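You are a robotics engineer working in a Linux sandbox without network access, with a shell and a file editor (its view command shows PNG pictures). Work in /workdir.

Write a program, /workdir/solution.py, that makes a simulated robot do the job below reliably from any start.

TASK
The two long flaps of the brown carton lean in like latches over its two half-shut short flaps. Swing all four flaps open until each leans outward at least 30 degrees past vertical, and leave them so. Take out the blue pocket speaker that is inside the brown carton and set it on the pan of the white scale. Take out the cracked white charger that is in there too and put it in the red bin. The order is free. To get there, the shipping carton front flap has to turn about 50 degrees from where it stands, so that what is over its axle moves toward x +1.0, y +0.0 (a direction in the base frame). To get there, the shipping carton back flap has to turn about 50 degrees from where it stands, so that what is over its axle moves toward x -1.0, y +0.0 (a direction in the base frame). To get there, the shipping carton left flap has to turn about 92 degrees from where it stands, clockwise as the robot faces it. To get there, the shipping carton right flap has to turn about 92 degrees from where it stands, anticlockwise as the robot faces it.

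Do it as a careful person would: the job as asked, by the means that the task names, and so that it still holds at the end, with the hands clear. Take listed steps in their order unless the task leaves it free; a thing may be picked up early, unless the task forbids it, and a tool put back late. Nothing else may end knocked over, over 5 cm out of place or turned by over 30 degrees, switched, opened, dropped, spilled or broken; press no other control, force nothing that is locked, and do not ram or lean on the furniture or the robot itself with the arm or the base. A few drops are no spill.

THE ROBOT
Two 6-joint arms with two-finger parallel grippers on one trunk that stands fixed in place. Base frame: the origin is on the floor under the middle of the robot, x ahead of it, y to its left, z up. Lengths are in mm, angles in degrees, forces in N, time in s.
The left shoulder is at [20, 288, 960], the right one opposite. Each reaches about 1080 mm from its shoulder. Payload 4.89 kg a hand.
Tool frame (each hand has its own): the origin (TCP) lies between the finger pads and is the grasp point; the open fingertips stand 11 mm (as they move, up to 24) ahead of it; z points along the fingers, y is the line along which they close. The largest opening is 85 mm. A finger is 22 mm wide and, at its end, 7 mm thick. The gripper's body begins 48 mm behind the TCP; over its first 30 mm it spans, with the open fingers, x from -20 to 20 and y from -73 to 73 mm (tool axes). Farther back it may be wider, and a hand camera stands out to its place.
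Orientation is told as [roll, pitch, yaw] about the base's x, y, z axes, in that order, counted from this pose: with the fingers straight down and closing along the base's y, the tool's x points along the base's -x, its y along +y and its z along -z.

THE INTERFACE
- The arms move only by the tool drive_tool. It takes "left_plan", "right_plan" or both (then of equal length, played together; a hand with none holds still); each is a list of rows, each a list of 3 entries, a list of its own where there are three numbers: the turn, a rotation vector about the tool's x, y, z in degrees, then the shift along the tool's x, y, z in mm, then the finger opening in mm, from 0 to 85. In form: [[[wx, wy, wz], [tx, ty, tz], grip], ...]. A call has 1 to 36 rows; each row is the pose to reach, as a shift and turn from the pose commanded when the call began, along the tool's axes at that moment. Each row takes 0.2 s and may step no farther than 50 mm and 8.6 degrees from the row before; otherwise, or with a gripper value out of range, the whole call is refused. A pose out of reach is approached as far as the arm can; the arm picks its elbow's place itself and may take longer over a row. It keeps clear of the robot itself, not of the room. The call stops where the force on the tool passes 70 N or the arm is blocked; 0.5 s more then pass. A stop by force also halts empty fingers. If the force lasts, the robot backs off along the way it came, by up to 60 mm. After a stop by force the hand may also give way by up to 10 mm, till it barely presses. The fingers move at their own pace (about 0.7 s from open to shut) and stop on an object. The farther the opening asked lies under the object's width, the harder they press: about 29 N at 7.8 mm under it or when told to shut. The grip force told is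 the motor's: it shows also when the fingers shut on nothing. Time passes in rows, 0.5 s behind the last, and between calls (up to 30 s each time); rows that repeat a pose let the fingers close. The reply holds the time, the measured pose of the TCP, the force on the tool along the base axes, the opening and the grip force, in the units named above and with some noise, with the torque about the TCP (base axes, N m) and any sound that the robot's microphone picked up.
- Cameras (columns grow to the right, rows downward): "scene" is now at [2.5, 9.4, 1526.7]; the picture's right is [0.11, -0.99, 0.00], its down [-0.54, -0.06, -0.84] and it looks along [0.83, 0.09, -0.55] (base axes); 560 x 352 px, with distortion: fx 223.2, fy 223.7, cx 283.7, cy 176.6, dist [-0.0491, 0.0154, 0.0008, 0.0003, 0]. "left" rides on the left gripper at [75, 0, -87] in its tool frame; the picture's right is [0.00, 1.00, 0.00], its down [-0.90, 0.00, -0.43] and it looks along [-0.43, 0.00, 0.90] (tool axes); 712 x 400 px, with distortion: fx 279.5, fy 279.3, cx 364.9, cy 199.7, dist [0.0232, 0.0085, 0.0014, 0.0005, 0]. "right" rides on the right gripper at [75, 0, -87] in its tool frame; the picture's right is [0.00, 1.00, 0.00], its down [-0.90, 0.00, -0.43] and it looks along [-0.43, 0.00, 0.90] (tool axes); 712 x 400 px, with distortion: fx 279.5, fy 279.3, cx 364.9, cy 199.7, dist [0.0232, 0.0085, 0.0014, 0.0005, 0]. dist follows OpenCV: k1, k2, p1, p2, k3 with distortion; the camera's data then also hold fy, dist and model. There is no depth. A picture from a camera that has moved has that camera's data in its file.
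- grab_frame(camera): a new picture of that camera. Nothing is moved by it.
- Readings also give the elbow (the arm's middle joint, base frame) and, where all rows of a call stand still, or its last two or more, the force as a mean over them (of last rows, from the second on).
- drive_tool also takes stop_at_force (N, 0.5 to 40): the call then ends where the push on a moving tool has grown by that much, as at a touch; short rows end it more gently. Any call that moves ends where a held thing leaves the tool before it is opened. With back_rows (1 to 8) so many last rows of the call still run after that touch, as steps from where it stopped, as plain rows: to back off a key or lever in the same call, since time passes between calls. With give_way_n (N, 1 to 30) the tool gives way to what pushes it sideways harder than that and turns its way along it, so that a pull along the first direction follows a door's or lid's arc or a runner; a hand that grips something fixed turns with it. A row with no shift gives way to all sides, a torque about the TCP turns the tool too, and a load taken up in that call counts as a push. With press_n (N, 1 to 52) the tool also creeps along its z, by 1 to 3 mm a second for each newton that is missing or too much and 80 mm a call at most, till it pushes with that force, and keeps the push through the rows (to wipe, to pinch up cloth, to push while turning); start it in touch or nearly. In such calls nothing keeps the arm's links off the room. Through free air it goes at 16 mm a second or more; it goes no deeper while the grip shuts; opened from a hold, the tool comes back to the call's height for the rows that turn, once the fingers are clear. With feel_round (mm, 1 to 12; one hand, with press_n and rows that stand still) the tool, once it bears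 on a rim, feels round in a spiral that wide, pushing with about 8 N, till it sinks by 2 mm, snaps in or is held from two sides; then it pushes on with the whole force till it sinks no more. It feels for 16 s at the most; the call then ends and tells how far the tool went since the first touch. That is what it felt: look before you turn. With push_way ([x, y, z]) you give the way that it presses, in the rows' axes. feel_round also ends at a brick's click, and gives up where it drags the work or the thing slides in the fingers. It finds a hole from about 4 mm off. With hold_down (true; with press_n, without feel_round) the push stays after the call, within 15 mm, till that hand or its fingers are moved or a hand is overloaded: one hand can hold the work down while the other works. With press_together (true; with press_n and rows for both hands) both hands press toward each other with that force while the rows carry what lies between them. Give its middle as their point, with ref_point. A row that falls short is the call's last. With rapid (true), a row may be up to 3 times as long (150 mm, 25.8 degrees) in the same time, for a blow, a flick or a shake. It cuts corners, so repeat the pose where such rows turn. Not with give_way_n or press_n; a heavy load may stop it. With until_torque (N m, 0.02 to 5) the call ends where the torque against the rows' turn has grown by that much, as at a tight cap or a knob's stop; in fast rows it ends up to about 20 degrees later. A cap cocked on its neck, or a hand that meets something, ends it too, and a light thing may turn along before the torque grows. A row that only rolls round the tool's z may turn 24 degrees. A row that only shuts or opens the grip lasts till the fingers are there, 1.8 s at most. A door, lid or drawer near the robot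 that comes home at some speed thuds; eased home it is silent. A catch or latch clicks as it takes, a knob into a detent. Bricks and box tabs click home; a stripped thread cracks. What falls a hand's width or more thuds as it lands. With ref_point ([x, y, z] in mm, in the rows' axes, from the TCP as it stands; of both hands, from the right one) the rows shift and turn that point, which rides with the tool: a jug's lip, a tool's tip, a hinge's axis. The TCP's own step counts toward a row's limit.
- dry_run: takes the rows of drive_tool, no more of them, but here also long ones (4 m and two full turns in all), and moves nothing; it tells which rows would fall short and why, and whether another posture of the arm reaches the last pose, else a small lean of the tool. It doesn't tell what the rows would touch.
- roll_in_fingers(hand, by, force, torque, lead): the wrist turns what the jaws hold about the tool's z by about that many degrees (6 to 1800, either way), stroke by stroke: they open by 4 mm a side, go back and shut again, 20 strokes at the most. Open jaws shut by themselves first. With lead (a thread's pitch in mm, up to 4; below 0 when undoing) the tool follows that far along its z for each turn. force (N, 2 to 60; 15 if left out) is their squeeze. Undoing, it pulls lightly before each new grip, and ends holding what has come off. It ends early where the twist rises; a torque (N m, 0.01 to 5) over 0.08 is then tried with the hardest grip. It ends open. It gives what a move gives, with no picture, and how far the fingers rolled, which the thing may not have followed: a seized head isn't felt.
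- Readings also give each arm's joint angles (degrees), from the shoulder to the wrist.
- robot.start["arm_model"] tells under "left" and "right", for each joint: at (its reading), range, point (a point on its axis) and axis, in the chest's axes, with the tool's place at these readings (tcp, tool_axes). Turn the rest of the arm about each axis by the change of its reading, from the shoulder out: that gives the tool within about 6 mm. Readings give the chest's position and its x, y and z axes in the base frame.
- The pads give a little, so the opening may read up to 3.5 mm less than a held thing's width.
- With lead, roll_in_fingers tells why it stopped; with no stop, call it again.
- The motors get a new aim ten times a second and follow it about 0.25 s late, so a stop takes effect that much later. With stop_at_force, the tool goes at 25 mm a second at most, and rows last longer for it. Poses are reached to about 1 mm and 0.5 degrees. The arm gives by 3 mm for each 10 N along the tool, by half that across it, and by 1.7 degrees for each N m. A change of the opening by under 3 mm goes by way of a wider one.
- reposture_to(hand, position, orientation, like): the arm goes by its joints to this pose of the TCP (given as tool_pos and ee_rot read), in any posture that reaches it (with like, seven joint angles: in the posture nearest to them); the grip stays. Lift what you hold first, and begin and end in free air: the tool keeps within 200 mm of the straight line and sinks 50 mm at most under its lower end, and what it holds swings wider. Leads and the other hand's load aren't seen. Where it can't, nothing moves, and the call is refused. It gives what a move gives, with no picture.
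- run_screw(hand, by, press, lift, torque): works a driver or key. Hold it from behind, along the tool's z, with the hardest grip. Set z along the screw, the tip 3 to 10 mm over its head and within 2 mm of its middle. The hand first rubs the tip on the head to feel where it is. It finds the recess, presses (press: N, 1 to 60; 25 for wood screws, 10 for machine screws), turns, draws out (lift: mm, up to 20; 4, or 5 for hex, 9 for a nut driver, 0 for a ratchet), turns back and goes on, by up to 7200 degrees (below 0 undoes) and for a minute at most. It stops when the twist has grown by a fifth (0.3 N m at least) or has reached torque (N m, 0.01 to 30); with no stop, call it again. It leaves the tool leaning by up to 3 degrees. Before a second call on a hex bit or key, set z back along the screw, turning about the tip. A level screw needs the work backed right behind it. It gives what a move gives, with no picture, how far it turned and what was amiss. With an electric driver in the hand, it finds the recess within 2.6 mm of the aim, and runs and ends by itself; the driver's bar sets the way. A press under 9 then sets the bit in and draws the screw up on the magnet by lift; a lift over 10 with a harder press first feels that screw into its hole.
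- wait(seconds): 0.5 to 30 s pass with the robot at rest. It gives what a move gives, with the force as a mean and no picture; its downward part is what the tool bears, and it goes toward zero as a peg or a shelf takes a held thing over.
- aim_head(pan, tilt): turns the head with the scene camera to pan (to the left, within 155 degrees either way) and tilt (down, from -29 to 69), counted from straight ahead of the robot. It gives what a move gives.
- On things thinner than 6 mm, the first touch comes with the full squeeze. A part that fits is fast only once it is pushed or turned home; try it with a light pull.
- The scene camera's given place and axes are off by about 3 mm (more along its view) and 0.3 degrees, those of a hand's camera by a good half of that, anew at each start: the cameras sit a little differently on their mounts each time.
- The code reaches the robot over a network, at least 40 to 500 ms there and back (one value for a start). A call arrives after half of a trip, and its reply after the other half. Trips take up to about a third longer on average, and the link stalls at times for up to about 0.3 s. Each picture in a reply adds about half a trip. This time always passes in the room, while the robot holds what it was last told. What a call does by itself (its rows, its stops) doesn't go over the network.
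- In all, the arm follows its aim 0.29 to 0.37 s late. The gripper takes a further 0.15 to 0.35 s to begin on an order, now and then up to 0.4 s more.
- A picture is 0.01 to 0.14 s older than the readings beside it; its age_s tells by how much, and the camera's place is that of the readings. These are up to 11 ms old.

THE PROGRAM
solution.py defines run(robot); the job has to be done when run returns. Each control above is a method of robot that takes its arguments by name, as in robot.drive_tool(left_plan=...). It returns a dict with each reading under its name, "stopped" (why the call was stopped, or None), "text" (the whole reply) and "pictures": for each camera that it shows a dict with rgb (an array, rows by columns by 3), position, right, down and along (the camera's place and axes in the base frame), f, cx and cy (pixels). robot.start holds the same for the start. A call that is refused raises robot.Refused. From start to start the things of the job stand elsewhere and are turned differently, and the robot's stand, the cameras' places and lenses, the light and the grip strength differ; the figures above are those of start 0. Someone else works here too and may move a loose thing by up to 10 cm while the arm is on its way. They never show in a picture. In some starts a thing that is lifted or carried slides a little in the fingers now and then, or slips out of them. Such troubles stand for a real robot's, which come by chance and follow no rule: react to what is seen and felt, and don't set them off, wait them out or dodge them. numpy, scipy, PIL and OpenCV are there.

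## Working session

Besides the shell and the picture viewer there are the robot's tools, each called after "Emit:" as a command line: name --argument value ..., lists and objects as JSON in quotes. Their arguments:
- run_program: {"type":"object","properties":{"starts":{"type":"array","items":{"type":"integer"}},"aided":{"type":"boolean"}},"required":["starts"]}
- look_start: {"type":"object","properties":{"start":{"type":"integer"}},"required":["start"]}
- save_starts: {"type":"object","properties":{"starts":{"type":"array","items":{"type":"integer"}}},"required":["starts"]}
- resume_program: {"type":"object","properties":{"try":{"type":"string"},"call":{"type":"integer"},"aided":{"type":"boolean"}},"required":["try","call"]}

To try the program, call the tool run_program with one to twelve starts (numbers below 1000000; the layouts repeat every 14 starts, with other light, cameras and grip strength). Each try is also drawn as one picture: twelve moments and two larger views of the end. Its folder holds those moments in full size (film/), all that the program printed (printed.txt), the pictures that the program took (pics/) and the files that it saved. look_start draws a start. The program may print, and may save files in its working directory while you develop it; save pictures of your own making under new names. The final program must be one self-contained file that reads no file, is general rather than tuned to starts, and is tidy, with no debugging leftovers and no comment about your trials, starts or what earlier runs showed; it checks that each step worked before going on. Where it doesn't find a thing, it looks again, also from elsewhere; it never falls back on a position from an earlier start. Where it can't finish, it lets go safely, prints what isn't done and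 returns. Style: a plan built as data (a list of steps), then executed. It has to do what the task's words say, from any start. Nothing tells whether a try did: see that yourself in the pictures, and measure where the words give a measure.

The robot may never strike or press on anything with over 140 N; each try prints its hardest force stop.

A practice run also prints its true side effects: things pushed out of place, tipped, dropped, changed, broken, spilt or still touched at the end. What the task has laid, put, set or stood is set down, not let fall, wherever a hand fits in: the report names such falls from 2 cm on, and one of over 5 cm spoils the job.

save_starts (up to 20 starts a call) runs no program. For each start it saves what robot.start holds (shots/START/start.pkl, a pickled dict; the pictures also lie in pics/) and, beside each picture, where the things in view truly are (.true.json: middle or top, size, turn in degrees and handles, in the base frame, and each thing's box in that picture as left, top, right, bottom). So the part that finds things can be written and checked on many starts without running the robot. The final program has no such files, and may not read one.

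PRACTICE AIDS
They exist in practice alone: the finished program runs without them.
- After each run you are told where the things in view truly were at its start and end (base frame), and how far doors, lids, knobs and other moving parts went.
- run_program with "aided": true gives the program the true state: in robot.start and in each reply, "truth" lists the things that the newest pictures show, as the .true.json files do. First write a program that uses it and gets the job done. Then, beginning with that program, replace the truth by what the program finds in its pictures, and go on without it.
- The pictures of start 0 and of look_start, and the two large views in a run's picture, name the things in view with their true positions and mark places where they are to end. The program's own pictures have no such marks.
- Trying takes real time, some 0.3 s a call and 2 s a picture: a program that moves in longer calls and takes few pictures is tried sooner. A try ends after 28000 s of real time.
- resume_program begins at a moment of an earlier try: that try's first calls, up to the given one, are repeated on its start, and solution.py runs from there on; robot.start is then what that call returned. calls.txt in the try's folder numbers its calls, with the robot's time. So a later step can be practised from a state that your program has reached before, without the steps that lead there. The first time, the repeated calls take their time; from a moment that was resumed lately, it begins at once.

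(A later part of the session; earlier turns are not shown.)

View /workdir/view/a.png

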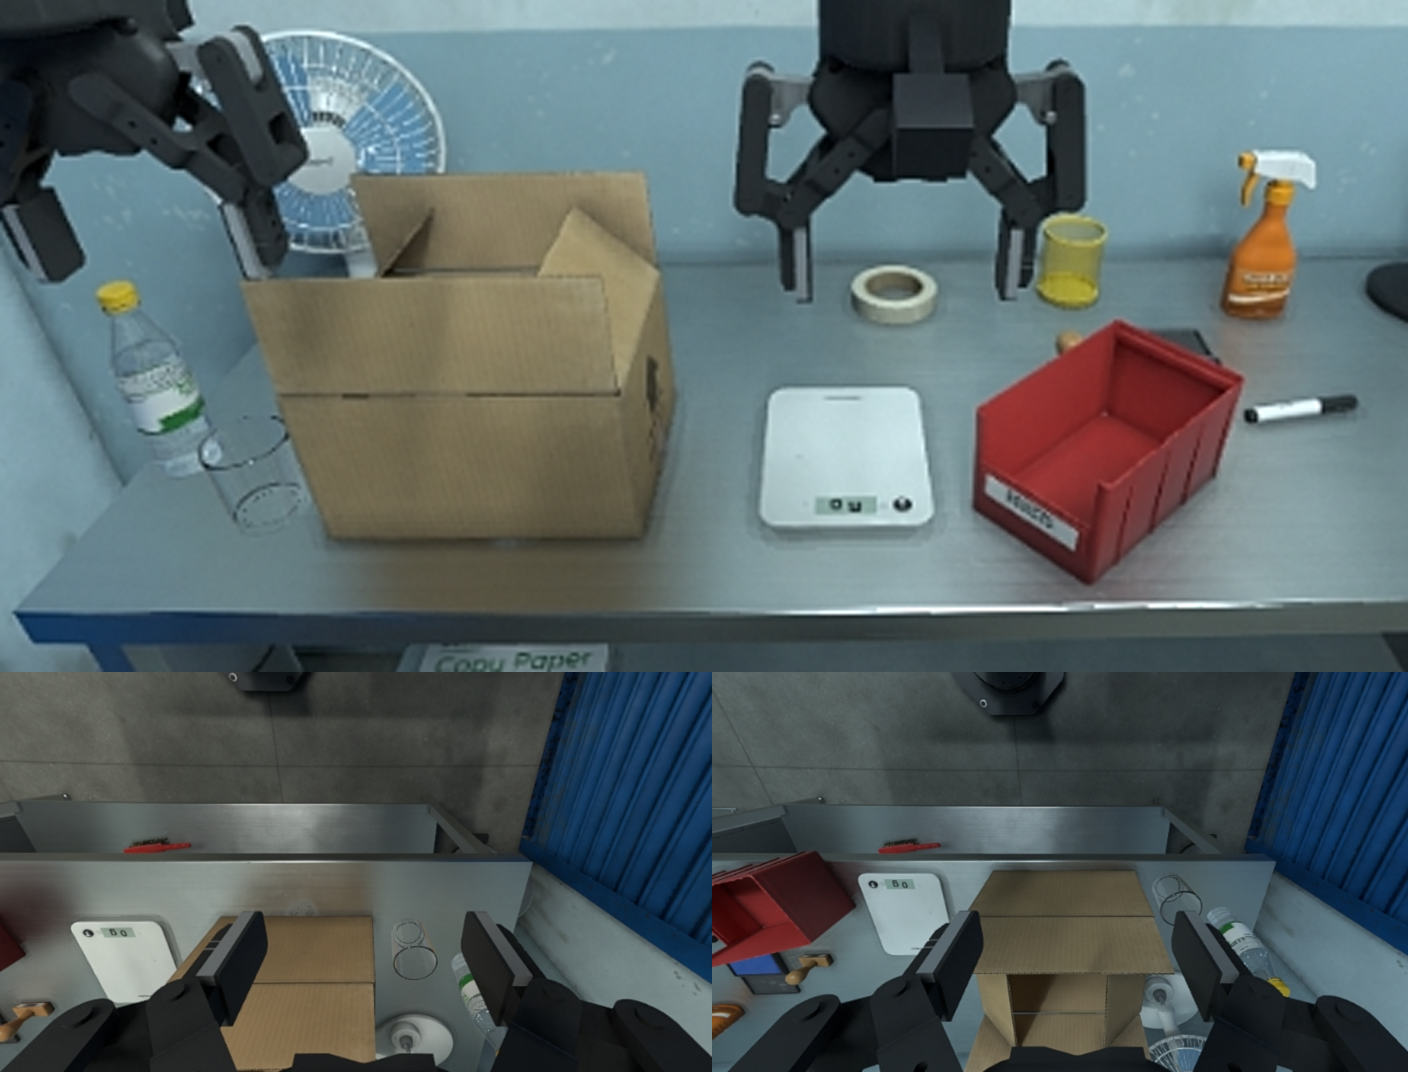

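```bash
cd /workdir; mkdir -p parts; cat > tools/kin.py <<'E'
import pickle,numpy as np
from scipy.spatial.transform import Rotation as Rot
D=pickle.load(open('/workdir/shots/0/start.pkl','rb'))
M=D['arm_model']; CH=np.array([0,0,960.])
R0=np.diag([-1.,1,-1])
def rpy(r,p,y): return Rot.from_euler('xyz',[r,p,y],degrees=True).as_matrix()@R0
def rod(a,t):
    K=np.array([[0,-a[2],a[1]],[a[2],0,-a[0]],[-a[1],a[0],0]]);return np.eye(3)+np.sin(t)*K+(1-np.cos(t))*K@K
def fk(h,q):
    m=M[h];R=np.eye(3);t=np.zeros(3);pts=[];axs=[]
    for i in range(7):
        a=np.array(m['axis'][i]);p=np.array(m['point'][i])
        pts.append(R@p+t+CH);axs.append(R@a)
        if not a.any(): continue
        Ri=rod(a/np.linalg.norm(a),np.radians(q[i]-m['at'][i]))
        t=t+R@(p-Ri@p);R=R@Ri
    return R@np.array(m['tcp'])+t+CH,R@np.array(m['tool_axes']).T,np.array(pts),np.array(axs)
def ik(h,p,R,q=None,n=80):
    m=M[h];q=np.array(m['at'] if q is None else q,float);rg=np.array(m['range'])
    for _ in range(n):
        pp,RR,pts,axs=fk(h,q)
        e=np.r_[p-pp,300*Rot.from_matrix(R@RR.T).as_rotvec()]
        if np.linalg.norm(e)<0.2: break
        J=np.vstack([np.cross(axs,pp-pts).T,300*axs.T])
        dq=np.degrees(J.T@np.linalg.solve(J@J.T+100*np.eye(6),e))
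        dq*=min(1,15/np.abs(dq).max())
        q=np.clip(q+dq,rg[:,0],rg[:,1])
    return q,np.linalg.norm(e)
if __name__=='__main__':
    for s in range(1,5):
        d=pickle.load(open(f'/workdir/shots/{s}/start.pkl','rb'))
        for h in ('left','right'):
            print(fk(h,d[h+'_joint angles'])[0].round(1),d[h+'_tool_pos'])
    for h,p,o in [('left',(850,183,890),(0,0,90)),('left',(850,183,890),(0,0,-90)),('left',(864,-107,905),(0,0,-90)),('left',(850,359,1250),(0,0,0)),('left',(750,359,1250),(0,0,0)),('left',(850,243,1200),(0,0,-90)),('left',(850,243,1120),(0,0,-90)),('left',(1040,359,1090),(0,-45,0)),('right',(864,9,900),(0,0,0)),('right',(864,-107,900),(0,0,0))]:
        q,e=ik(h,np.array(p,float),rpy(*o));print(h,p,o,q.round(0),round(e,1))
E
python3 tools/kin.py
cat > solution.py <<'E'
import numpy as np, pickle
from scipy.spatial.transform import Rotation as Rot
R0=np.diag([-1.,1,-1])
def rpy(r,p,y): return Rot.from_euler('xyz',[r,p,y],degrees=True).as_matrix()@R0
class B:
    def __init__(s,robot): s.r=robot; s.last=robot.start; s.shots=[]
    def pose(s,h): return np.array(s.last[h+'_tool_pos']),rpy(*s.last[h+'_ee_rot'])
    def move(s,h,p,R,g,step=45,**kw):
        p0,Ra=s.pose(h); w=Rot.from_matrix(Ra.T@R).as_rotvec(degrees=True); t=Ra.T@(np.array(p)-p0)
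        n=int(max(1,np.ceil(np.linalg.norm(t)/step),np.ceil(np.linalg.norm(w)/8)))
        rows=[[list(w*i/n),list(t*i/n),g] for i in range(1,n+1)]
        s.last=s.r.drive_tool(**{h+'_plan':rows},**kw)
        print(s.last['text']); print(list(s.last.get('pictures',{})))
    def shot(s,c):
        r=s.r.grab_frame(camera=c); print(r['text'][:300], list(r.keys())); s.shots.append((c,r['pictures'][c],r.get('truth')))
def run(robot):
    b=B(robot)
    T={t['name']:t for t in robot.start['truth']}
    cx,cy,_=T['shipping carton back flap']['pivot']; cx+=113
    b.move('left',[cx-130,cy,1250],rpy(0,0,0),85); b.shot('left')
    b.move('left',[cx-60,cy,1230],rpy(0,0,0),85); b.shot('left')
    b.move('right',[cx-100,cy-550,1200],rpy(0,0,0),85); b.shot('right')
    b.shot('scene')
    print(b.shots[1][2]); print(b.shots[2][2])
    pickle.dump(b.shots,open('shots.pkl','wb'))
E
```

```text
[ 320.5  218.6 1343.5] [320.8, 218.4, 1343.6]
[ 384.1  -56.6 1251.8] [383.8, -56.4, 1251.1]
[ 375.6  289.4 1320.1] [375.8, 289.3, 1320.0]
[ 387.1  -19.9 1252. ] [387.5, -20.4, 1251.1]
[ 464.1  388.2 1250.9] [464.2, 388.2, 1251.2]
[ 375.1  -99.  1251.1] [375.2, -98.7, 1250.9]
[ 441.8  345.5 1279.6] [441.4, 345.3, 1279.5]
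[ 385.4  -42.9 1311. ] [385.6, -43.5, 1310.7]
left (850, 183, 890) (0, 0, 90) [  7.  52.   0.  52. 104.  90.  97.] 0.2
left (850, 183, 890) (0, 0, -90) [  7.  52.   0.  52. 104.  90. -83.] 0.2
left (864, -107, 905) (0, 0, -90) [ 25.  94.   0.   2.  46.  90. -65.] 440.4
left (850, 359, 1250) (0, 0, 0) [  3. -21.   0. 162. -66. 103.  -1.] 1051.9
left (750, 359, 1250) (0, 0, 0) [-6. 32.  0. 31. 64. 90. -6.] 0.0
left (850, 243, 1200) (0, 0, -90) [  0. -15.   0. 160. -66.  87. -82.] 1009.6
left (850, 243, 1120) (0, 0, -90) [  3.  51.   0.  19.  70.  90. -87.] 0.0
left (1040, 359, 1090) (0, -45, 0) [ -5.  53.   0.  41. 139.  86.  -4.] 0.0
right (864, 9, 900) (0, 0, 0) [20. 79.  0.  2. 75. 90. 20.] 65.7
right (864, -107, 900) (0, 0, 0) [12. 59.  0. 37. 96. 90. 12.] 0.0
```

Emit:
run_program --starts '[0]' --aided true

```text
start 0: the program ran to its end; ended at 7 s after 7 calls; force stops 0; side effects: none; picture: runs/002_start0/film.png
truly, at the start (base frame, mm): shipping carton front flap middle [860.0, 179.0, 1091.0], turned to -3.1 degrees (shut -90.0, open 60.0); shipping carton back flap middle [640.0, 179.0, 1091.0], turned to -3.1 degrees (shut -90.0, open 60.0); shipping carton left flap middle [750.0, 66.0, 1070.0], turned to -45.3 degrees (shut -90.0, open 60.0); shipping carton right flap middle [750.0, 292.0, 1070.0], turned to -45.3 degrees (shut -90.0, open 60.0); pocket speaker middle [750.0, 119.0, 889.0], turned 0.0 degrees; parcel scale pan top [764.0, -171.0, 878.0], turned -90.0 degrees
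truly, at the end (base frame, mm): shipping carton front flap middle [860.0, 179.0, 1091.0], turned to -3.1 degrees (shut -90.0, open 60.0); shipping carton back flap middle [640.0, 179.0, 1091.0], turned to -3.1 degrees (shut -90.0, open 60.0); shipping carton left flap middle [750.0, 66.0, 1070.0], turned to -45.3 degrees (shut -90.0, open 60.0); shipping carton right flap middle [750.0, 292.0, 1070.0], turned to -45.3 degrees (shut -90.0, open 60.0); pocket speaker middle [750.0, 119.0, 889.0], turned 0.0 degrees; parcel scale pan top [764.0, -171.0, 878.0], turned -90.0 degrees; cracked wall charger middle [750.0, 230.0, 879.0], turned 0.0 degrees; reject bin top [688.0, -434.0, 864.0], turned 174.0 degrees; reject bin middle [688.0, -434.0, 922.0], turned 174.0 degrees; shipping carton middle [750.0, 179.0, 945.0], turned 90.0 degrees; parcel scale tare button middle [660.0, -226.0, 879.0], slid to -0.0 (shut 0.0, open 2.0); rubber stamp middle [876.0, -431.0, 899.0], turned -90.0 degrees; parcel scale middle [746.0, -171.0, 869.0], turned -90.0 degrees; lid middle [756.0, 539.0, 1070.0], turned 0.0 degrees; rechargeable fan vanes middle [991.0, 426.0, 1125.0], turned to 0.0 degrees (shut 0.0, open 180.0); tumbler middle [676.0, 409.0, 906.0], turned 0.0 degrees
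truly, parts that move: shipping carton front flap turns from -90 (shut) to 60 (open) degrees: -3.1 at the start, -3.1 to -3.1 on the way, -3.1 at the end; shipping carton back flap turns from -90 (shut) to 60 (open) degrees: -3.1 at the start, -3.1 to -3.1 on the way, -3.1 at the end; shipping carton left flap turns from -90 (shut) to 60 (open) degrees: -45.3 at the start, -45.3 to -45.3 on the way, -45.3 at the end; shipping carton right flap turns from -90 (shut) to 60 (open) degrees: -45.3 at the start, -45.3 to -45.3 on the way, -45.3 at the end; rechargeable fan vanes turns from 0 (shut) to 180 (open) degrees: 0 at the start, 0 to 0 on the way, 0 at the end; parcel scale tare button slides from 0 (shut) to 2 (open) mm: -0 at the start, -0 to -0 on the way, -0 at the end
 'shut_open': [-90.0, 60.0]}, {'name': 'shipping carton back flap', 'centre': [640.0, 179.0, 1091.0], 'handles': [[643.0, 179.0, 1141.0]], 'moves': 'turns', 'axis': [0.0, -1.0, 0.0], 'pivot': [637.0, 179.0, 1035.0], 'now': -3.1, 'shut_open': [-90.0, 60.0]}, {'name': 'shipping carton left flap', 'centre': [750.0, 66.0, 1070.0], 'handles': [[750.0, 102.0, 1106.0]], 'moves': 'turns', 'axis': [1.0, 0.0, 0.0], 'pivot': [750.0, 26.0, 1030.0], 'now': -45.3, 'shut_open': [-90.0, 60.0]}, {'name': 'shipping carton right flap', 'centre': [750.0, 292.0, 1070.0], 'handles': [[750.0, 256.0, 1106.0]], 'moves': 'turns', 'axis': [-1.0, 0.0, 0.0], 'pivot': [750.0, 332.0, 1030.0], 'now': -45.3, 'shut_open': [-90.0, 60.0]}, {'name': 'pocket speaker', 'centre': [750.0, 119.0, 889.0], 'size': [68.0, 108.0, 46.0], 'yaw': 0.0, 'tilt': 0, 'foot_top_z': [866.0, 912.0]}, {'name': 'parcel scale pan', 'top': [764.0, -171.0, 878.0], 'size': [146.0, 140.0], 'yaw': -90.0}, {'name': 'cracked wall charger', 'centre': [750.0, 230.0,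 879.0], 'size': [46.0, 70.0, 26.0], 'yaw': 0.0, 'tilt': 0, 'foot_top_z': [866.0, 892.0]}, {'name': 'reject bin', 'top': [688.0, -434.0, 864.0], 'size': [136.0, 221.0], 'yaw': 174.0}, {'name': 'reject bin', 'centre': [688.0, -434.0, 922.0], 'size': [150.0, 235.0, 125.0], 'yaw': 174.0, 'tilt': 0, 'foot_top_z': [860.0, 985.0], 'handles': [[700.0, -320.0, 925.0]]}, {'name': 'shipping carton', 'centre': [750.0, 179.0, 945.0], 'size': [310.0, 230.0, 170.0], 'yaw': 90.0, 'tilt': 0, 'foot_top_z': [860.0, 1030.0]}, {'name': 'parcel scale tare button', 'centre': [660.0, -226.0, 879.0], 'handles': [[660.0, -226.0, 881.0]], 'moves': 'slides', 'axis': [0.0, 0.0, -1.0], 'now': -0.0, 'shut_open': [0.0, 2.0]}, {'name': 'rubber stamp', 'centre': [876.0, -431.0, 899.0], 'size': [62.0, 32.0, 78.0], 'yaw': -90.0, 'tilt': 0, 'foot_top_z': [860.0, 938.0], 'handles': [[876.0, -431.0, 921.0]]}, {'name': 'parcel scale', 'centre': [746.0, -171.0, 869.0], 'size': [170.0, 220.0, 18.0], 'yaw': -90.0, 'tilt': 0, 'foot_top_z': [860.0, 878.0]}, {'name': 'lid', 'centre': [756.0, 539.0, 1070.0], 'size': [32.0, 32.0, 13.0], 'yaw': 0.0, 'tilt': 0, 'foot_top_z': [1063.0, 1076.0]}, {'name': 'rechargeable fan vanes', 'centre': [991.0, 426.0, 1125.0], 'moves': 'turns', 'axis': [0.94, 0.34, 0.0], 'pivot': [1017.0, 436.0, 1125.0], 'now': 0.0, 'shut_open': [0.0, 180.0]}, {'name': 'tumbler', 'centre': [676.0, 409.0, 906.0], 'size': [80.0, 78.0, 92.0], 'yaw': 0.0, 'tilt': 0, 'foot_top_z': [860.0, 952.0]}]
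```

```bash
cd /workdir; ls -R runs/002_start0; cat runs/002_start0/calls.txt; cut -c1-300 runs/002_start0/printed.txt | head -70
```

```text
runs/002_start0:
calls.txt
film
film.png
pics
printed.txt
shots.pkl
solution.py

runs/002_start0/film:
00_0s.png
01_0s.png
02_6s.png
03_6s.png
04_6s.png
05_6s.png
06_7s.png
07_7s.png
08_7s.png
09_7s.png
10_7s.png
11_7s.png

runs/002_start0/pics:
000_left.json
000_left.png
000_right.json
000_right.png
000_scene.json
000_scene.png
002_left.json
002_left.png
004_left.json
004_left.png
007_right.json
007_right.png
008_scene.json
008_scene.png
1 2.1 s drive_tool
2 2.3 s grab_frame
3 3.5 s drive_tool
4 3.7 s grab_frame
5 6.5 s drive_tool
6 6.6 s grab_frame
7 6.9 s grab_frame
time: 2.1
left_tool_pos: [619.8, 178.5, 1249.9]
left_ee_rot: [0.0, 0.1, 0.0]
left_ft_force: [-0.4, -0.9, -0.6]
left_moment: [0.01, -0.03, 0.02]
left_grip_width: 85.0
left_grip_force: 0.0
left_joint angles: [10.6, 16.9, 0.0, 54.4, 71.3, 90.0, 10.6]
left_elbow: [183.1, 391.3, 1366.6]
right_tool_pos: [383.0, -59.6, 1278.8]
right_ee_rot: [0.0, 0.0, 0.0]
right_ft_force: [-1.2, -0.2, -0.6]
right_moment: [0.03, 0.01, 0.0]
right_grip_width: 85.1
right_grip_force: 0.1
right_joint angles: [32.0, -0.3, 0.0, 70.1, 69.8, 90.0, 32.0]
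right_elbow: [53.8, -415.9, 1382.8]
left joints allow a turn about the tool's z of: [180.0, -160.0]
chest position: [-0.3, 0.0, 960.1]
chest axes: [[1.0, -0.0001, 0.0003], [0.0001, 1.0, 0.0], [-0.0003, 0.0, 1.0]]
head pan, tilt: [6.1, 33.1]
[]
taken ['stopped', 'text', 'taken', 'truth', 'pictures']
time: 3.5
left_tool_pos: [689.8, 179.9, 1230.5]
left_ee_rot: [0.0, 0.1, 0.0]
left_ft_force: [-0.4, -0.2, -0.7]
left_moment: [0.04, 0.01, -0.02]
left_grip_width: 85.0
left_grip_force: 0.0
left_joint angles: [9.4, 27.0, 0.0, 43.1, 69.9, 90.0, 9.4]
left_elbow: [247.9, 383.3, 1338.5]
right_tool_pos: [383.1, -59.6, 1278.7]
right_ee_rot: [0.0, 0.0, 0.0]
right_ft_force: [-0.1, -0.1, -0.2]
right_moment: [-0.01, -0.03, -0.01]
right_grip_width: 85.1
right_grip_force: 0.1
right_joint angles: [32.0, -0.3, 0.0, 70.1, 69.8, 90.0, 32.0]
right_elbow: [53.8, -415.9, 1382.8]
left joints allow a turn about the tool's z of: [180.0, -160.0]
chest position: [-0.3, 0.0, 960.1]
chest axes: [[1.0, 0.0, 0.0002], [0.0, 1.0, 0.0], [-0.0002, 0.0, 1.0]]
head pan, tilt: [6.1, 33.1]
[]
taken ['stopped', 'text', 'taken', 'truth', 'pictures']
time: 6.5
left_tool_pos: [689.8, 180.3, 1230.1]
left_ee_rot: [0.0, 0.0, 0.0]
left_ft_force: [0.4, -0.2, 0.0]
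left_moment: [0.0, 0.02, -0.03]
left_grip_width: 85.0
left_grip_force: 0.1
left_joint angles: [9.4, 26.8, 0.0, 43.4, 70.3, 90.0, 9.4]
left_elbow: [247.2, 384.9, 1337.9]
right_tool_pos: [651.1, -370.7, 1199.8]
right_ee_rot: [0.1, 0.1, 0.0]
right_ft_force: [-0.4, 0.0, 0.7]
right_moment: [0.0, -0.02, -0.01]
right_grip_width: 85.1
right_grip_force: 0.0
right_joint angles: [-8.4, 12.5, 0.0, 67.6, 80.0, 89.9, -8.4]
right_elbow: [152.3, -426.1, 1373.6]
right joints allow a turn about the tool's z of: [180.0, -160.0]
chest position: [-0.2, 0.1, 960.1]
chest axes: [[1.0, 0.0, 0.0002], [0.0, 1.0, -0.0002], [-0.0002, 0.0002, 1.0]]
head pan, tilt: [6.1, 33.1]
[]
taken ['stopped', 'text', 'taken', 'truth', 'pictures']
taken ['stopped', 'text', 'taken', 'truth', 'pictures']
```

View /workdir/runs/002_start0/film.png

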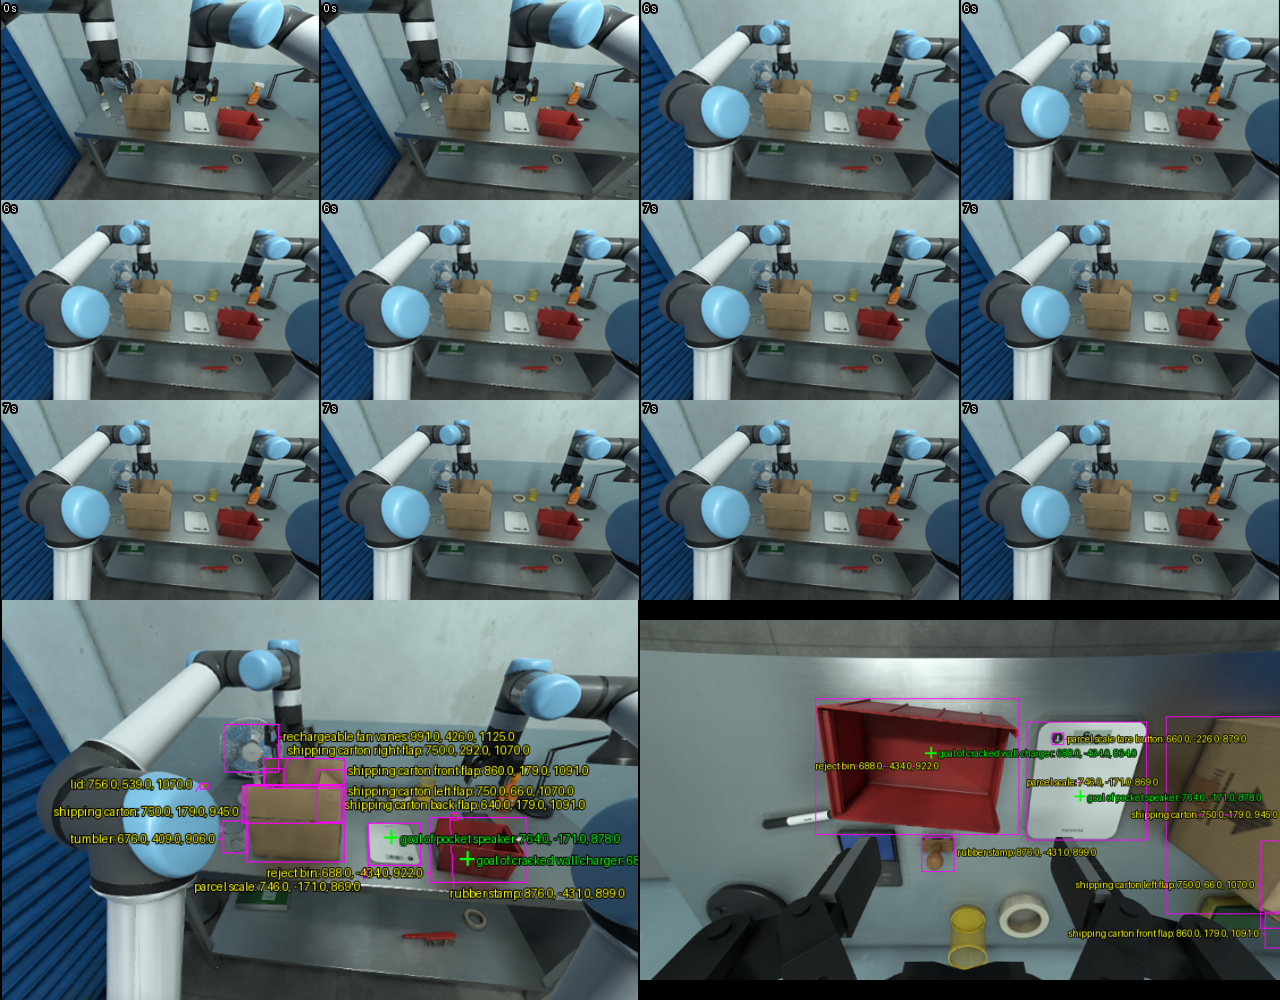

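```bash
cd /workdir; python3 -c "
import cv2,numpy as np
r='runs/002_start0/pics/'
a=cv2.resize(cv2.imread(r+'004_left.png'),None,fx=2,fy=2,interpolation=cv2.INTER_CUBIC)
cv2.imwrite('view/a.png',np.vstack([a,np.hstack([cv2.imread(r+'002_left.png'),cv2.imread(r+'007_right.png')])]))
"
```

```text
(no output)
```

View /workdir/view/a.png

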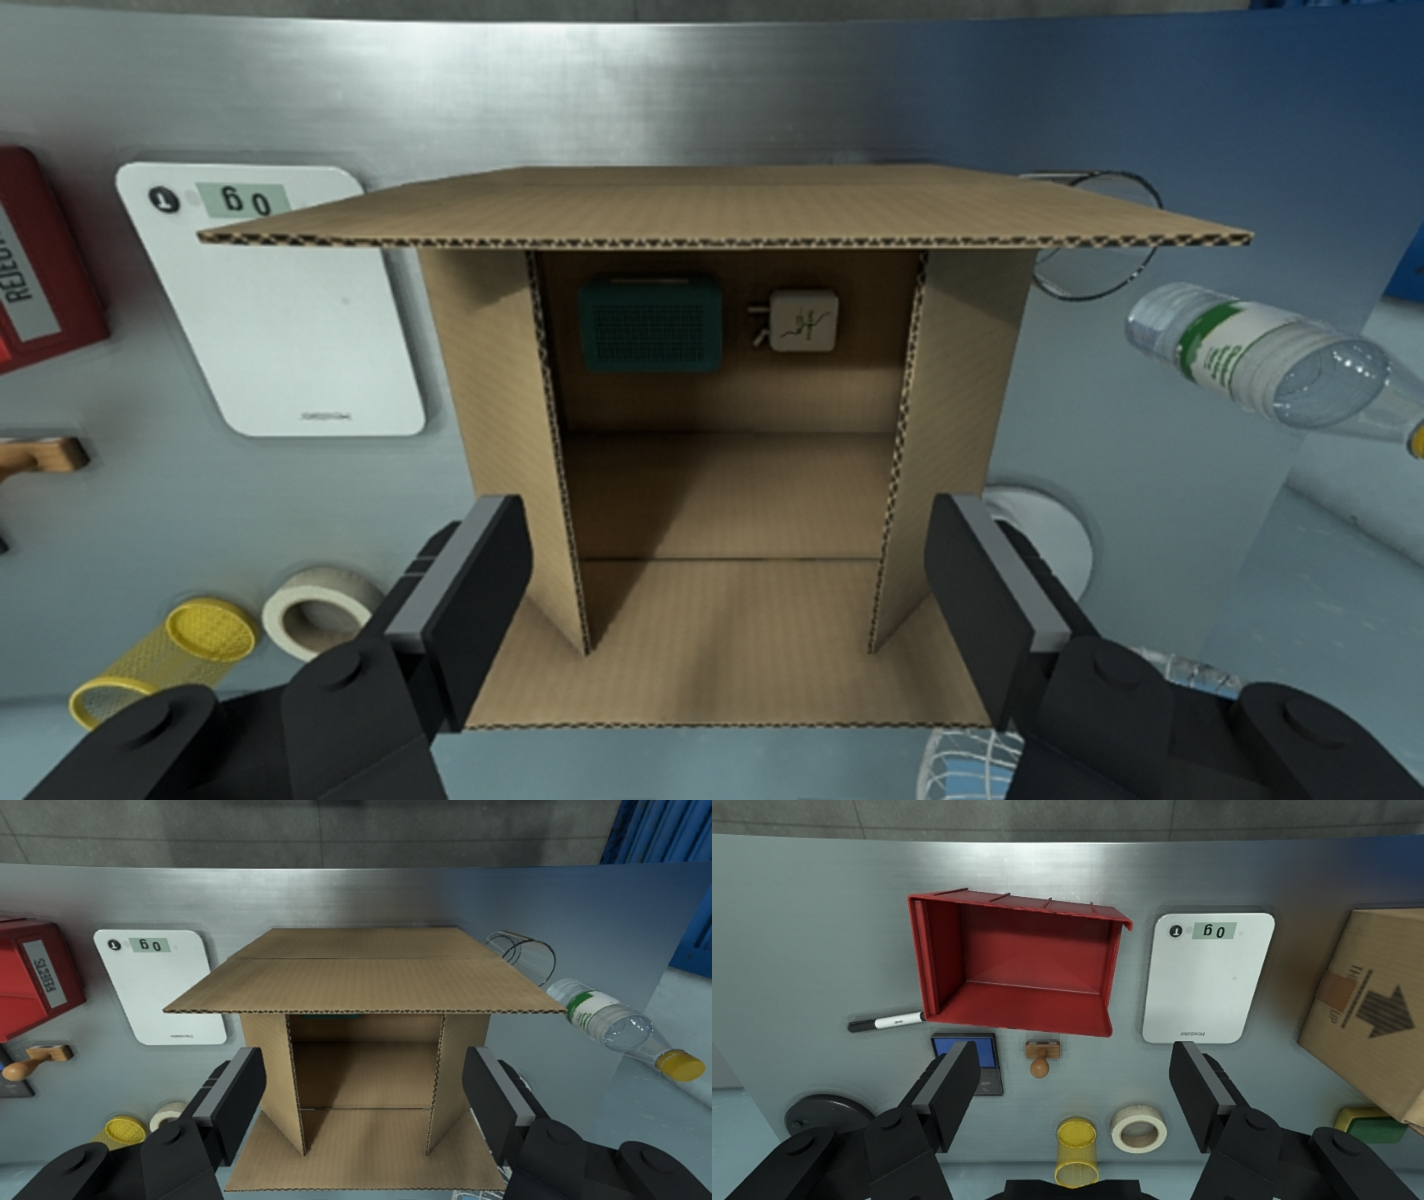

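```bash
cd /workdir; cat > solution.py <<'E'
import numpy as np, pickle
from scipy.spatial.transform import Rotation as Rot
R0=np.diag([-1.,1,-1]); UP=np.array([0,0,1.])
def rpy(r,p,y): return Rot.from_euler('xyz',[r,p,y],degrees=True).as_matrix()@R0
def ori(lx,ly,spin): return Rot.from_rotvec([ly,-lx,0],degrees=True).as_matrix()@rpy(0,0,spin)
class B:
    def __init__(s,robot): s.r=robot; s.last=robot.start; s.shots=[]
    def pose(s,h): return np.array(s.last[h+'_tool_pos']),rpy(*s.last[h+'_ee_rot'])
    def path(s,h,poses,g,step=45,**kw):
        p0,Ra=s.pose(h); rows=[]; pp,Rp=p0,Ra
        for p,R in poses:
            p=np.array(p,float); w=Rot.from_matrix(Rp.T@R).as_rotvec()
            n=int(max(1,np.ceil(np.linalg.norm(p-pp)/step),np.ceil(np.degrees(np.linalg.norm(w))/8)))
            for i in range(1,n+1):
                Ri=Rp@Rot.from_rotvec(w*i/n).as_matrix(); pi=pp+(p-pp)*i/n
                rows.append([list(Rot.from_matrix(Ra.T@Ri).as_rotvec(degrees=True)),list(Ra.T@(pi-p0)),g])
            pp,Rp=p,R
        s.last=s.r.drive_tool(**{h+'_plan':rows},**kw)
        L=s.last
        print(L['time'],h,L[h+'_tool_pos'],L[h+'_ee_rot'],'F',L[h+'_ft_force'],L[h+'_grip_width'],L[h+'_joint angles'],L['stopped'])
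    def move(s,h,p,R,g,**kw): s.path(h,[(p,R)],g,**kw)
    def shot(s,c):
        r=s.r.grab_frame(camera=c); s.shots.append((c,r['pictures'][c],r.get('truth'),s.last['text']))
        print([(t['name'][16:],t['now']) for t in r['truth'] if 'flap' in t['name']])
def run(robot):
    b=B(robot)
    T={t['name']:t for t in robot.start['truth']}
    cx,cy,_=T['shipping carton back flap']['pivot']; cx+=113
    b.move('left',[330,250,1330],ori(0,0,0),0)
    b.move('right',[330,-20,1330],ori(45,0,-90),50); b.shot('scene')
    b.move('right',[330,-20,1430],ori(20,0,-90),50); b.shot('scene')
    b.move('right',[330,-20,1430],ori(20,0,0),50); b.shot('scene')
    b.move('right',[400,-400,1300],ori(0,0,0),85)
    def flap(H,o,R,a0,half=11):
        o=np.array(o,float); H=np.array(H,float); z=R[:,2]
        def P(a):
            a=np.radians(a)
            c=H+(112*np.sin(a)*o+(112*np.cos(a)-28)*UP if a<0 else 84*(np.sin(a)*o+np.cos(a)*UP))
            c=c+2*(-np.cos(a)*o+np.sin(a)*UP)
            x=R[:,0]*np.sign(R[:,0]@o)
            return c-half*x-24*z
        st=P(a0)-25*o
        b.path('left',[(np.r_[st[:2],1200],R),(st,R)],0)
        angs=list(np.arange(a0,56,4.))
        for k in range(0,len(angs),5):
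            b.path('left',[(P(a),R) for a in angs[k:k+5]]+[(P(angs[k:k+5][-1]),R)]*2,0,step=12)
        b.shot('scene')
        e=P(angs[-1]); b.path('left',[(e+[0,0,30]-20*o,R),(np.r_[e[:2],1200]-60*o,R)],0); b.shot('scene')
    b.move('left',[cx-100,cy,1220],ori(20,0,0),0)
    flap([cx-113,cy,1035],[-1,0,0],ori(0,0,0),-3)
    flap([cx+113,cy,1035],[1,0,0],ori(30,0,0),-3)
    flap([cx,cy+153,1030],[0,1,0],ori(15,0,-90),-45)
    flap([cx,cy-153,1030],[0,-1,0],ori(25,0,-90),-45)
    b.move('left',[cx-30,cy,1230],ori(0,0,0),85); b.shot('left')
    b.last=robot.wait(seconds=20); b.shot('scene')
    pickle.dump(b.shots,open('shots.pkl','wb'))
E
```

```text
(no output)
```

Emit:
run_program --starts '[0]' --aided true

```text
start 0: the program ran to its end; ended at 98 s after 47 calls; force stops 0; side effects: none; picture: runs/003_start0/film.png
truly, at the start (base frame, mm): shipping carton front flap middle [860.0, 179.0, 1091.0], turned to -3.1 degrees (shut -90.0, open 60.0); shipping carton back flap middle [640.0, 179.0, 1091.0], turned to -3.1 degrees (shut -90.0, open 60.0); shipping carton left flap middle [750.0, 66.0, 1070.0], turned to -45.3 degrees (shut -90.0, open 60.0); shipping carton right flap middle [750.0, 292.0, 1070.0], turned to -45.3 degrees (shut -90.0, open 60.0); pocket speaker middle [750.0, 119.0, 889.0], turned 0.0 degrees; parcel scale pan top [764.0, -171.0, 878.0], turned -90.0 degrees
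truly, at the end (base frame, mm): shipping carton front flap middle [908.0, 179.0, 1068.0], turned to 54.0 degrees (shut -90.0, open 60.0); shipping carton back flap middle [592.0, 179.0, 1068.0], turned to 53.5 degrees (shut -90.0, open 60.0); shipping carton left flap middle [750.0, -21.0, 1062.0], turned to 55.5 degrees (shut -90.0, open 60.0); shipping carton right flap middle [750.0, 379.0, 1063.0], turned to 55.5 degrees (shut -90.0, open 60.0); pocket speaker middle [750.0, 119.0, 889.0], turned 0.0 degrees; parcel scale pan top [764.0, -171.0, 878.0], turned -90.0 degrees; cracked wall charger middle [750.0, 230.0, 879.0], turned 0.0 degrees; shipping carton middle [750.0, 179.0, 945.0], turned 90.0 degrees; rechargeable fan vanes middle [991.0, 426.0, 1125.0], turned to 0.0 degrees (shut 0.0, open 180.0); lid middle [756.0, 539.0, 1070.0], turned 0.0 degrees; tumbler middle [676.0, 409.0, 906.0], turned 0.0 degrees
truly, parts that move: shipping carton front flap turns from -90 (shut) to 60 (open) degrees: -3.1 at the start, -3.1 to 54 on the way, 54 at the end; shipping carton back flap turns from -90 (shut) to 60 (open) degrees: -3.1 at the start, -3.1 to 53.5 on the way, 53.5 at the end; shipping carton left flap turns from -90 (shut) to 60 (open) degrees: -45.3 at the start, -45.7 to 55.5 on the way, 55.5 at the end; shipping carton right flap turns from -90 (shut) to 60 (open) degrees: -45.3 at the start, -45.5 to 55.5 on the way, 55.5 at the end; rechargeable fan vanes turns from 0 (shut) to 180 (open) degrees: 0 at the start, 0 to 0 on the way, 0 at the end; parcel scale tare button slides from 0 (shut) to 2 (open) mm: -0 at the start, -0 to -0 on the way, -0 at the end
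744.4, 264.2, 1121.8] [14.9, -0.2, -89.8] F [0.0, -0.8, -0.1] 0.0 [1.9, 19.2, 0.0, 75.4, 109.5, 90.3, -87.9] None
47.6 left [743.7, 301.7, 1135.9] [14.9, -0.2, -89.8] F [-0.1, -0.9, 0.6] 0.0 [-1.5, 17.8, 0.0, 75.2, 107.9, 89.5, -91.2] None
49.7 left [743.5, 335.3, 1136.0] [15.4, 0.3, -90.3] F [0.8, 0.3, 0.0] 0.0 [-4.5, 16.8, 0.0, 76.6, 108.8, 89.1, -94.7] None
51.9 left [744.4, 361.6, 1126.4] [14.9, -0.2, -89.8] F [-0.4, -0.2, -0.7] 0.0 [-7.1, 16.8, 0.0, 77.9, 109.5, 88.0, -96.6] None
54.0 left [743.0, 385.7, 1107.7] [14.9, 0.3, -90.3] F [-0.8, -0.6, 0.8] 0.0 [-9.2, 16.7, 0.0, 80.8, 112.2, 87.9, -99.3] None
55.4 left [743.6, 388.8, 1103.6] [14.9, -0.2, -89.8] F [0.0, 0.3, -1.1] 0.0 [-9.6, 16.8, 0.0, 81.2, 112.7, 87.4, -99.1] None
[('front flap', 53.8), ('back flap', 53.3), ('left flap', -45.7), ('right flap', 55.2)]
57.0 left [742.6, 328.5, 1199.9] [15.1, 0.0, -89.7] F [0.2, 0.6, 0.7] 0.0 [-3.9, 17.2, 0.0, 66.8, 99.0, 89.1, -93.5] None
[('front flap', 53.8), ('back flap', 53.3), ('left flap', -45.7), ('right flap', 55.2)]
59.5 left [740.4, 142.5, 1099.7] [25.3, 0.2, -90.4] F [-0.4, 0.5, -0.2] 0.0 [13.6, 20.9, 0.0, 80.9, 126.5, 95.8, -78.1] None
62.1 left [739.8, 92.8, 1122.2] [24.8, 0.1, -89.9] F [-0.8, 0.8, 0.0] 0.0 [17.9, 23.7, 0.0, 73.3, 120.6, 97.5, -73.6] None
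64.2 left [739.8, 56.6, 1134.6] [24.8, -0.4, -89.9] F [-0.2, 0.0, 0.4] 0.0 [20.7, 26.0, 0.0, 68.0, 117.5, 98.2, -70.8] None
66.6 left [739.3, 22.9, 1133.7] [25.2, 0.1, -89.9] F [-0.3, -0.4, 0.2] 0.0 [23.6, 28.6, 0.0, 64.2, 116.2, 100.0, -68.4] None
68.7 left [740.4, -4.4, 1125.6] [25.2, 0.2, -90.4] F [-0.1, -0.5, 0.2] 0.0 [25.5, 31.2, 0.0, 61.4, 115.6, 100.5, -67.0] None
70.9 left [739.8, -27.2, 1105.9] [24.7, 0.1, -89.9] F [0.1, 0.2, 0.7] 0.0 [27.2, 33.7, 0.0, 60.1, 115.9, 101.1, -64.9] None
72.2 left [739.0, -29.9, 1101.6] [25.2, -0.4, -89.9] F [-0.2, 0.8, -0.4] 0.0 [27.4, 33.6, 0.0, 61.1, 117.5, 101.1, -64.7] None
[('front flap', 54.0), ('back flap', 53.5), ('left flap', 55.5), ('right flap', 55.5)]
73.8 left [742.2, 28.0, 1199.3] [24.8, 0.0, -90.0] F [0.0, 0.4, -0.2] 0.0 [23.0, 29.1, 0.0, 53.8, 105.9, 99.4, -68.9] None
[('front flap', 54.0), ('back flap', 53.5), ('left flap', 55.5), ('right flap', 55.5)]
77.2 left [718.2, 179.5, 1231.9] [0.1, -0.1, 0.3] F [0.1, 1.0, 0.4] 85.2 [9.1, 32.4, 0.0, 34.4, 66.9, 90.1, 9.4] None
[('front flap', 54.0), ('back flap', 53.5), ('left flap', 55.5), ('right flap', 55.5)]
[('front flap', 54.0), ('back flap', 53.5), ('left flap', 55.5), ('right flap', 55.5)]
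```

```bash
cd /workdir; d=$(ls -d runs/* | tail -1); cat $d/printed.txt; ls $d/pics | grep png
```

```text
1.8 left [329.9, 249.6, 1329.7] [0.0, 0.1, 0.0] F [-0.2, -0.8, -0.9] 0.0 [7.3, -19.3, 0.0, 76.8, 57.3, 89.9, 7.3] None
5.1 right [329.7, -19.3, 1329.8] [45.1, 0.2, -90.1] F [0.3, 0.0, 0.0] 50.2 [57.2, -11.2, 0.0, 90.1, 107.5, 126.6, 137.8] None
[('front flap', -3.1), ('back flap', -3.1), ('left flap', -45.3), ('right flap', -45.3)]
7.1 right [330.2, -18.9, 1429.6] [20.0, -0.3, -89.8] F [-0.2, 0.8, -0.1] 50.1 [47.4, 3.1, 0.0, 47.4, 64.1, 104.7, 135.4] None
[('front flap', -3.1), ('back flap', -3.1), ('left flap', -45.3), ('right flap', -45.3)]
10.5 right [329.8, -21.7, 1430.2] [0.1, -20.0, -0.1] F [-0.3, 0.5, 0.4] 50.1 [47.1, 2.6, 0.0, 48.0, 64.6, 104.5, 45.4] None
[('front flap', -3.1), ('back flap', -3.1), ('left flap', -45.3), ('right flap', -45.3)]
13.5 right [398.4, -399.7, 1300.3] [0.3, -0.2, 0.2] F [-0.9, -1.1, 0.0] 85.2 [-20.1, -18.9, 0.0, 81.6, 62.7, 89.7, -20.4] None
15.9 left [650.4, 179.7, 1221.0] [0.1, -19.8, 0.1] F [-0.1, -0.1, 1.0] 0.0 [11.5, 8.4, 0.0, 76.5, 104.3, 94.0, 11.0] None
17.7 left [680.5, 178.5, 1143.1] [-0.1, -0.3, 0.1] F [0.7, 0.9, -0.2] 0.0 [9.6, 22.2, 0.0, 63.3, 85.8, 89.9, 9.7] None
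20.2 left [631.1, 179.7, 1140.4] [0.2, 0.1, -0.3] F [0.2, 0.1, -0.7] 0.0 [10.4, 15.5, 0.0, 72.6, 88.0, 90.2, 10.1] None
22.4 left [604.6, 178.0, 1131.2] [-0.3, 0.0, 0.2] F [-0.9, 0.0, -0.9] 0.0 [10.8, 12.0, 0.0, 78.4, 90.4, 89.7, 11.0] None
24.6 left [582.0, 179.8, 1110.9] [0.2, 0.0, -0.3] F [-0.6, -0.7, -0.3] 0.0 [11.3, 9.3, 0.0, 84.6, 93.8, 90.2, 11.0] None
[('front flap', -3.1), ('back flap', 52.9), ('left flap', -45.4), ('right flap', -45.4)]
26.2 left [642.5, 179.2, 1199.2] [0.2, 0.1, 0.2] F [-0.5, 0.2, -0.9] 0.0 [10.3, 18.1, 0.0, 60.5, 78.5, 90.2, 10.4] None
[('front flap', -3.1), ('back flap', 52.9), ('left flap', -45.4), ('right flap', -45.4)]
28.6 left [807.7, 177.6, 1134.8] [0.0, -30.3, 0.1] F [-1.1, 0.1, -0.2] 0.0 [9.7, 25.4, 0.0, 71.9, 127.2, 95.0, 8.5] None
31.1 left [858.8, 179.8, 1133.3] [0.1, -30.2, 0.1] F [-0.4, 0.3, 0.4] 0.0 [8.8, 32.5, 0.0, 61.4, 123.7, 94.5, 7.7] None
33.3 left [885.1, 178.4, 1121.7] [0.0, -29.7, -0.4] F [-0.5, -0.1, -0.2] 0.0 [8.5, 36.8, 0.0, 55.8, 122.0, 94.0, 7.0] None
35.5 left [908.6, 179.5, 1102.0] [-0.6, -29.8, 0.4] F [-0.3, 0.1, 0.2] 0.0 [8.1, 40.5, 0.0, 52.4, 122.5, 93.6, 7.4] None
[('front flap', 53.6), ('back flap', 53.1), ('left flap', -45.5), ('right flap', -45.5)]
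38.0 left [845.7, 178.8, 1199.3] [0.1, -30.2, 0.1] F [0.0, -0.1, 0.2] 0.0 [9.1, 30.6, 0.0, 54.5, 115.0, 94.6, 7.9] None
[('front flap', 53.6), ('back flap', 53.1), ('left flap', -45.5), ('right flap', -45.5)]
42.0 left [744.3, 216.1, 1103.1] [14.9, 0.3, -90.3] F [0.3, -0.6, -0.1] 0.0 [6.4, 21.4, 0.0, 75.1, 111.2, 91.8, -84.2] None
44.5 left [744.4, 264.2, 1121.8] [14.9, -0.2, -89.8] F [0.0, -0.8, -0.1] 0.0 [1.9, 19.2, 0.0, 75.4, 109.5, 90.3, -87.9] None
47.6 left [743.7, 301.7, 1135.9] [14.9, -0.2, -89.8] F [-0.1, -0.9, 0.6] 0.0 [-1.5, 17.8, 0.0, 75.2, 107.9, 89.5, -91.2] None
49.7 left [743.5, 335.3, 1136.0] [15.4, 0.3, -90.3] F [0.8, 0.3, 0.0] 0.0 [-4.5, 16.8, 0.0, 76.6, 108.8, 89.1, -94.7] None
51.9 left [744.4, 361.6, 1126.4] [14.9, -0.2, -89.8] F [-0.4, -0.2, -0.7] 0.0 [-7.1, 16.8, 0.0, 77.9, 109.5, 88.0, -96.6] None
54.0 left [743.0, 385.7, 1107.7] [14.9, 0.3, -90.3] F [-0.8, -0.6, 0.8] 0.0 [-9.2, 16.7, 0.0, 80.8, 112.2, 87.9, -99.3] None
55.4 left [743.6, 388.8, 1103.6] [14.9, -0.2, -89.8] F [0.0, 0.3, -1.1] 0.0 [-9.6, 16.8, 0.0, 81.2, 112.7, 87.4, -99.1] None
[('front flap', 53.8), ('back flap', 53.3), ('left flap', -45.7), ('right flap', 55.2)]
57.0 left [742.6, 328.5, 1199.9] [15.1, 0.0, -89.7] F [0.2, 0.6, 0.7] 0.0 [-3.9, 17.2, 0.0, 66.8, 99.0, 89.1, -93.5] None
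[('front flap', 53.8), ('back flap', 53.3), ('left flap', -45.7), ('right flap', 55.2)]
59.5 left [740.4, 142.5, 1099.7] [25.3, 0.2, -90.4] F [-0.4, 0.5, -0.2] 0.0 [13.6, 20.9, 0.0, 80.9, 126.5, 95.8, -78.1] None
62.1 left [739.8, 92.8, 1122.2] [24.8, 0.1, -89.9] F [-0.8, 0.8, 0.0] 0.0 [17.9, 23.7, 0.0, 73.3, 120.6, 97.5, -73.6] None
64.2 left [739.8, 56.6, 1134.6] [24.8, -0.4, -89.9] F [-0.2, 0.0, 0.4] 0.0 [20.7, 26.0, 0.0, 68.0, 117.5, 98.2, -70.8] None
66.6 left [739.3, 22.9, 1133.7] [25.2, 0.1, -89.9] F [-0.3, -0.4, 0.2] 0.0 [23.6, 28.6, 0.0, 64.2, 116.2, 100.0, -68.4] None
68.7 left [740.4, -4.4, 1125.6] [25.2, 0.2, -90.4] F [-0.1, -0.5, 0.2] 0.0 [25.5, 31.2, 0.0, 61.4, 115.6, 100.5, -67.0] None
70.9 left [739.8, -27.2, 1105.9] [24.7, 0.1, -89.9] F [0.1, 0.2, 0.7] 0.0 [27.2, 33.7, 0.0, 60.1, 115.9, 101.1, -64.9] None
72.2 left [739.0, -29.9, 1101.6] [25.2, -0.4, -89.9] F [-0.2, 0.8, -0.4] 0.0 [27.4, 33.6, 0.0, 61.1, 117.5, 101.1, -64.7] None
[('front flap', 54.0), ('back flap', 53.5), ('left flap', 55.5), ('right flap', 55.5)]
73.8 left [742.2, 28.0, 1199.3] [24.8, 0.0, -90.0] F [0.0, 0.4, -0.2] 0.0 [23.0, 29.1, 0.0, 53.8, 105.9, 99.4, -68.9] None
[('front flap', 54.0), ('back flap', 53.5), ('left flap', 55.5), ('right flap', 55.5)]
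77.2 left [718.2, 179.5, 1231.9] [0.1, -0.1, 0.3] F [0.1, 1.0, 0.4] 85.2 [9.1, 32.4, 0.0, 34.4, 66.9, 90.1, 9.4] None
[('front flap', 54.0), ('back flap', 53.5), ('left flap', 55.5), ('right flap', 55.5)]
[('front flap', 54.0), ('back flap', 53.5), ('left flap', 55.5), ('right flap', 55.5)]
000_left.png
000_right.png
000_scene.png
004_scene.png
006_scene.png
008_scene.png
017_scene.png
019_scene.png
025_scene.png
027_scene.png
038_scene.png
040_scene.png
050_scene.png
052_scene.png
054_left.png
057_scene.png
```

```bash
cd /workdir; python3 -c "
import cv2,numpy as np
r='runs/003_start0/pics/'
z=lambda n,a,b,c,d,f:cv2.resize(cv2.imread(r+n)[a:b,c:d],None,fx=f,fy=f,interpolation=cv2.INTER_CUBIC)
g=lambda im:(255*(im/255.)**0.6).astype(np.uint8)
top=np.hstack([g(z(n,0,200,230,430,2.5)) for n in ['004_scene.png','006_scene.png','008_scene.png']])
bot=np.hstack([cv2.imread(r+'054_left.png'),cv2.resize(cv2.imread(r+'057_scene.png'),(636,400)),np.zeros((400,152,3),np.uint8)])
cv2.imwrite('view/a.png',np.vstack([top,bot]))
"
```

```text
(no output)
```

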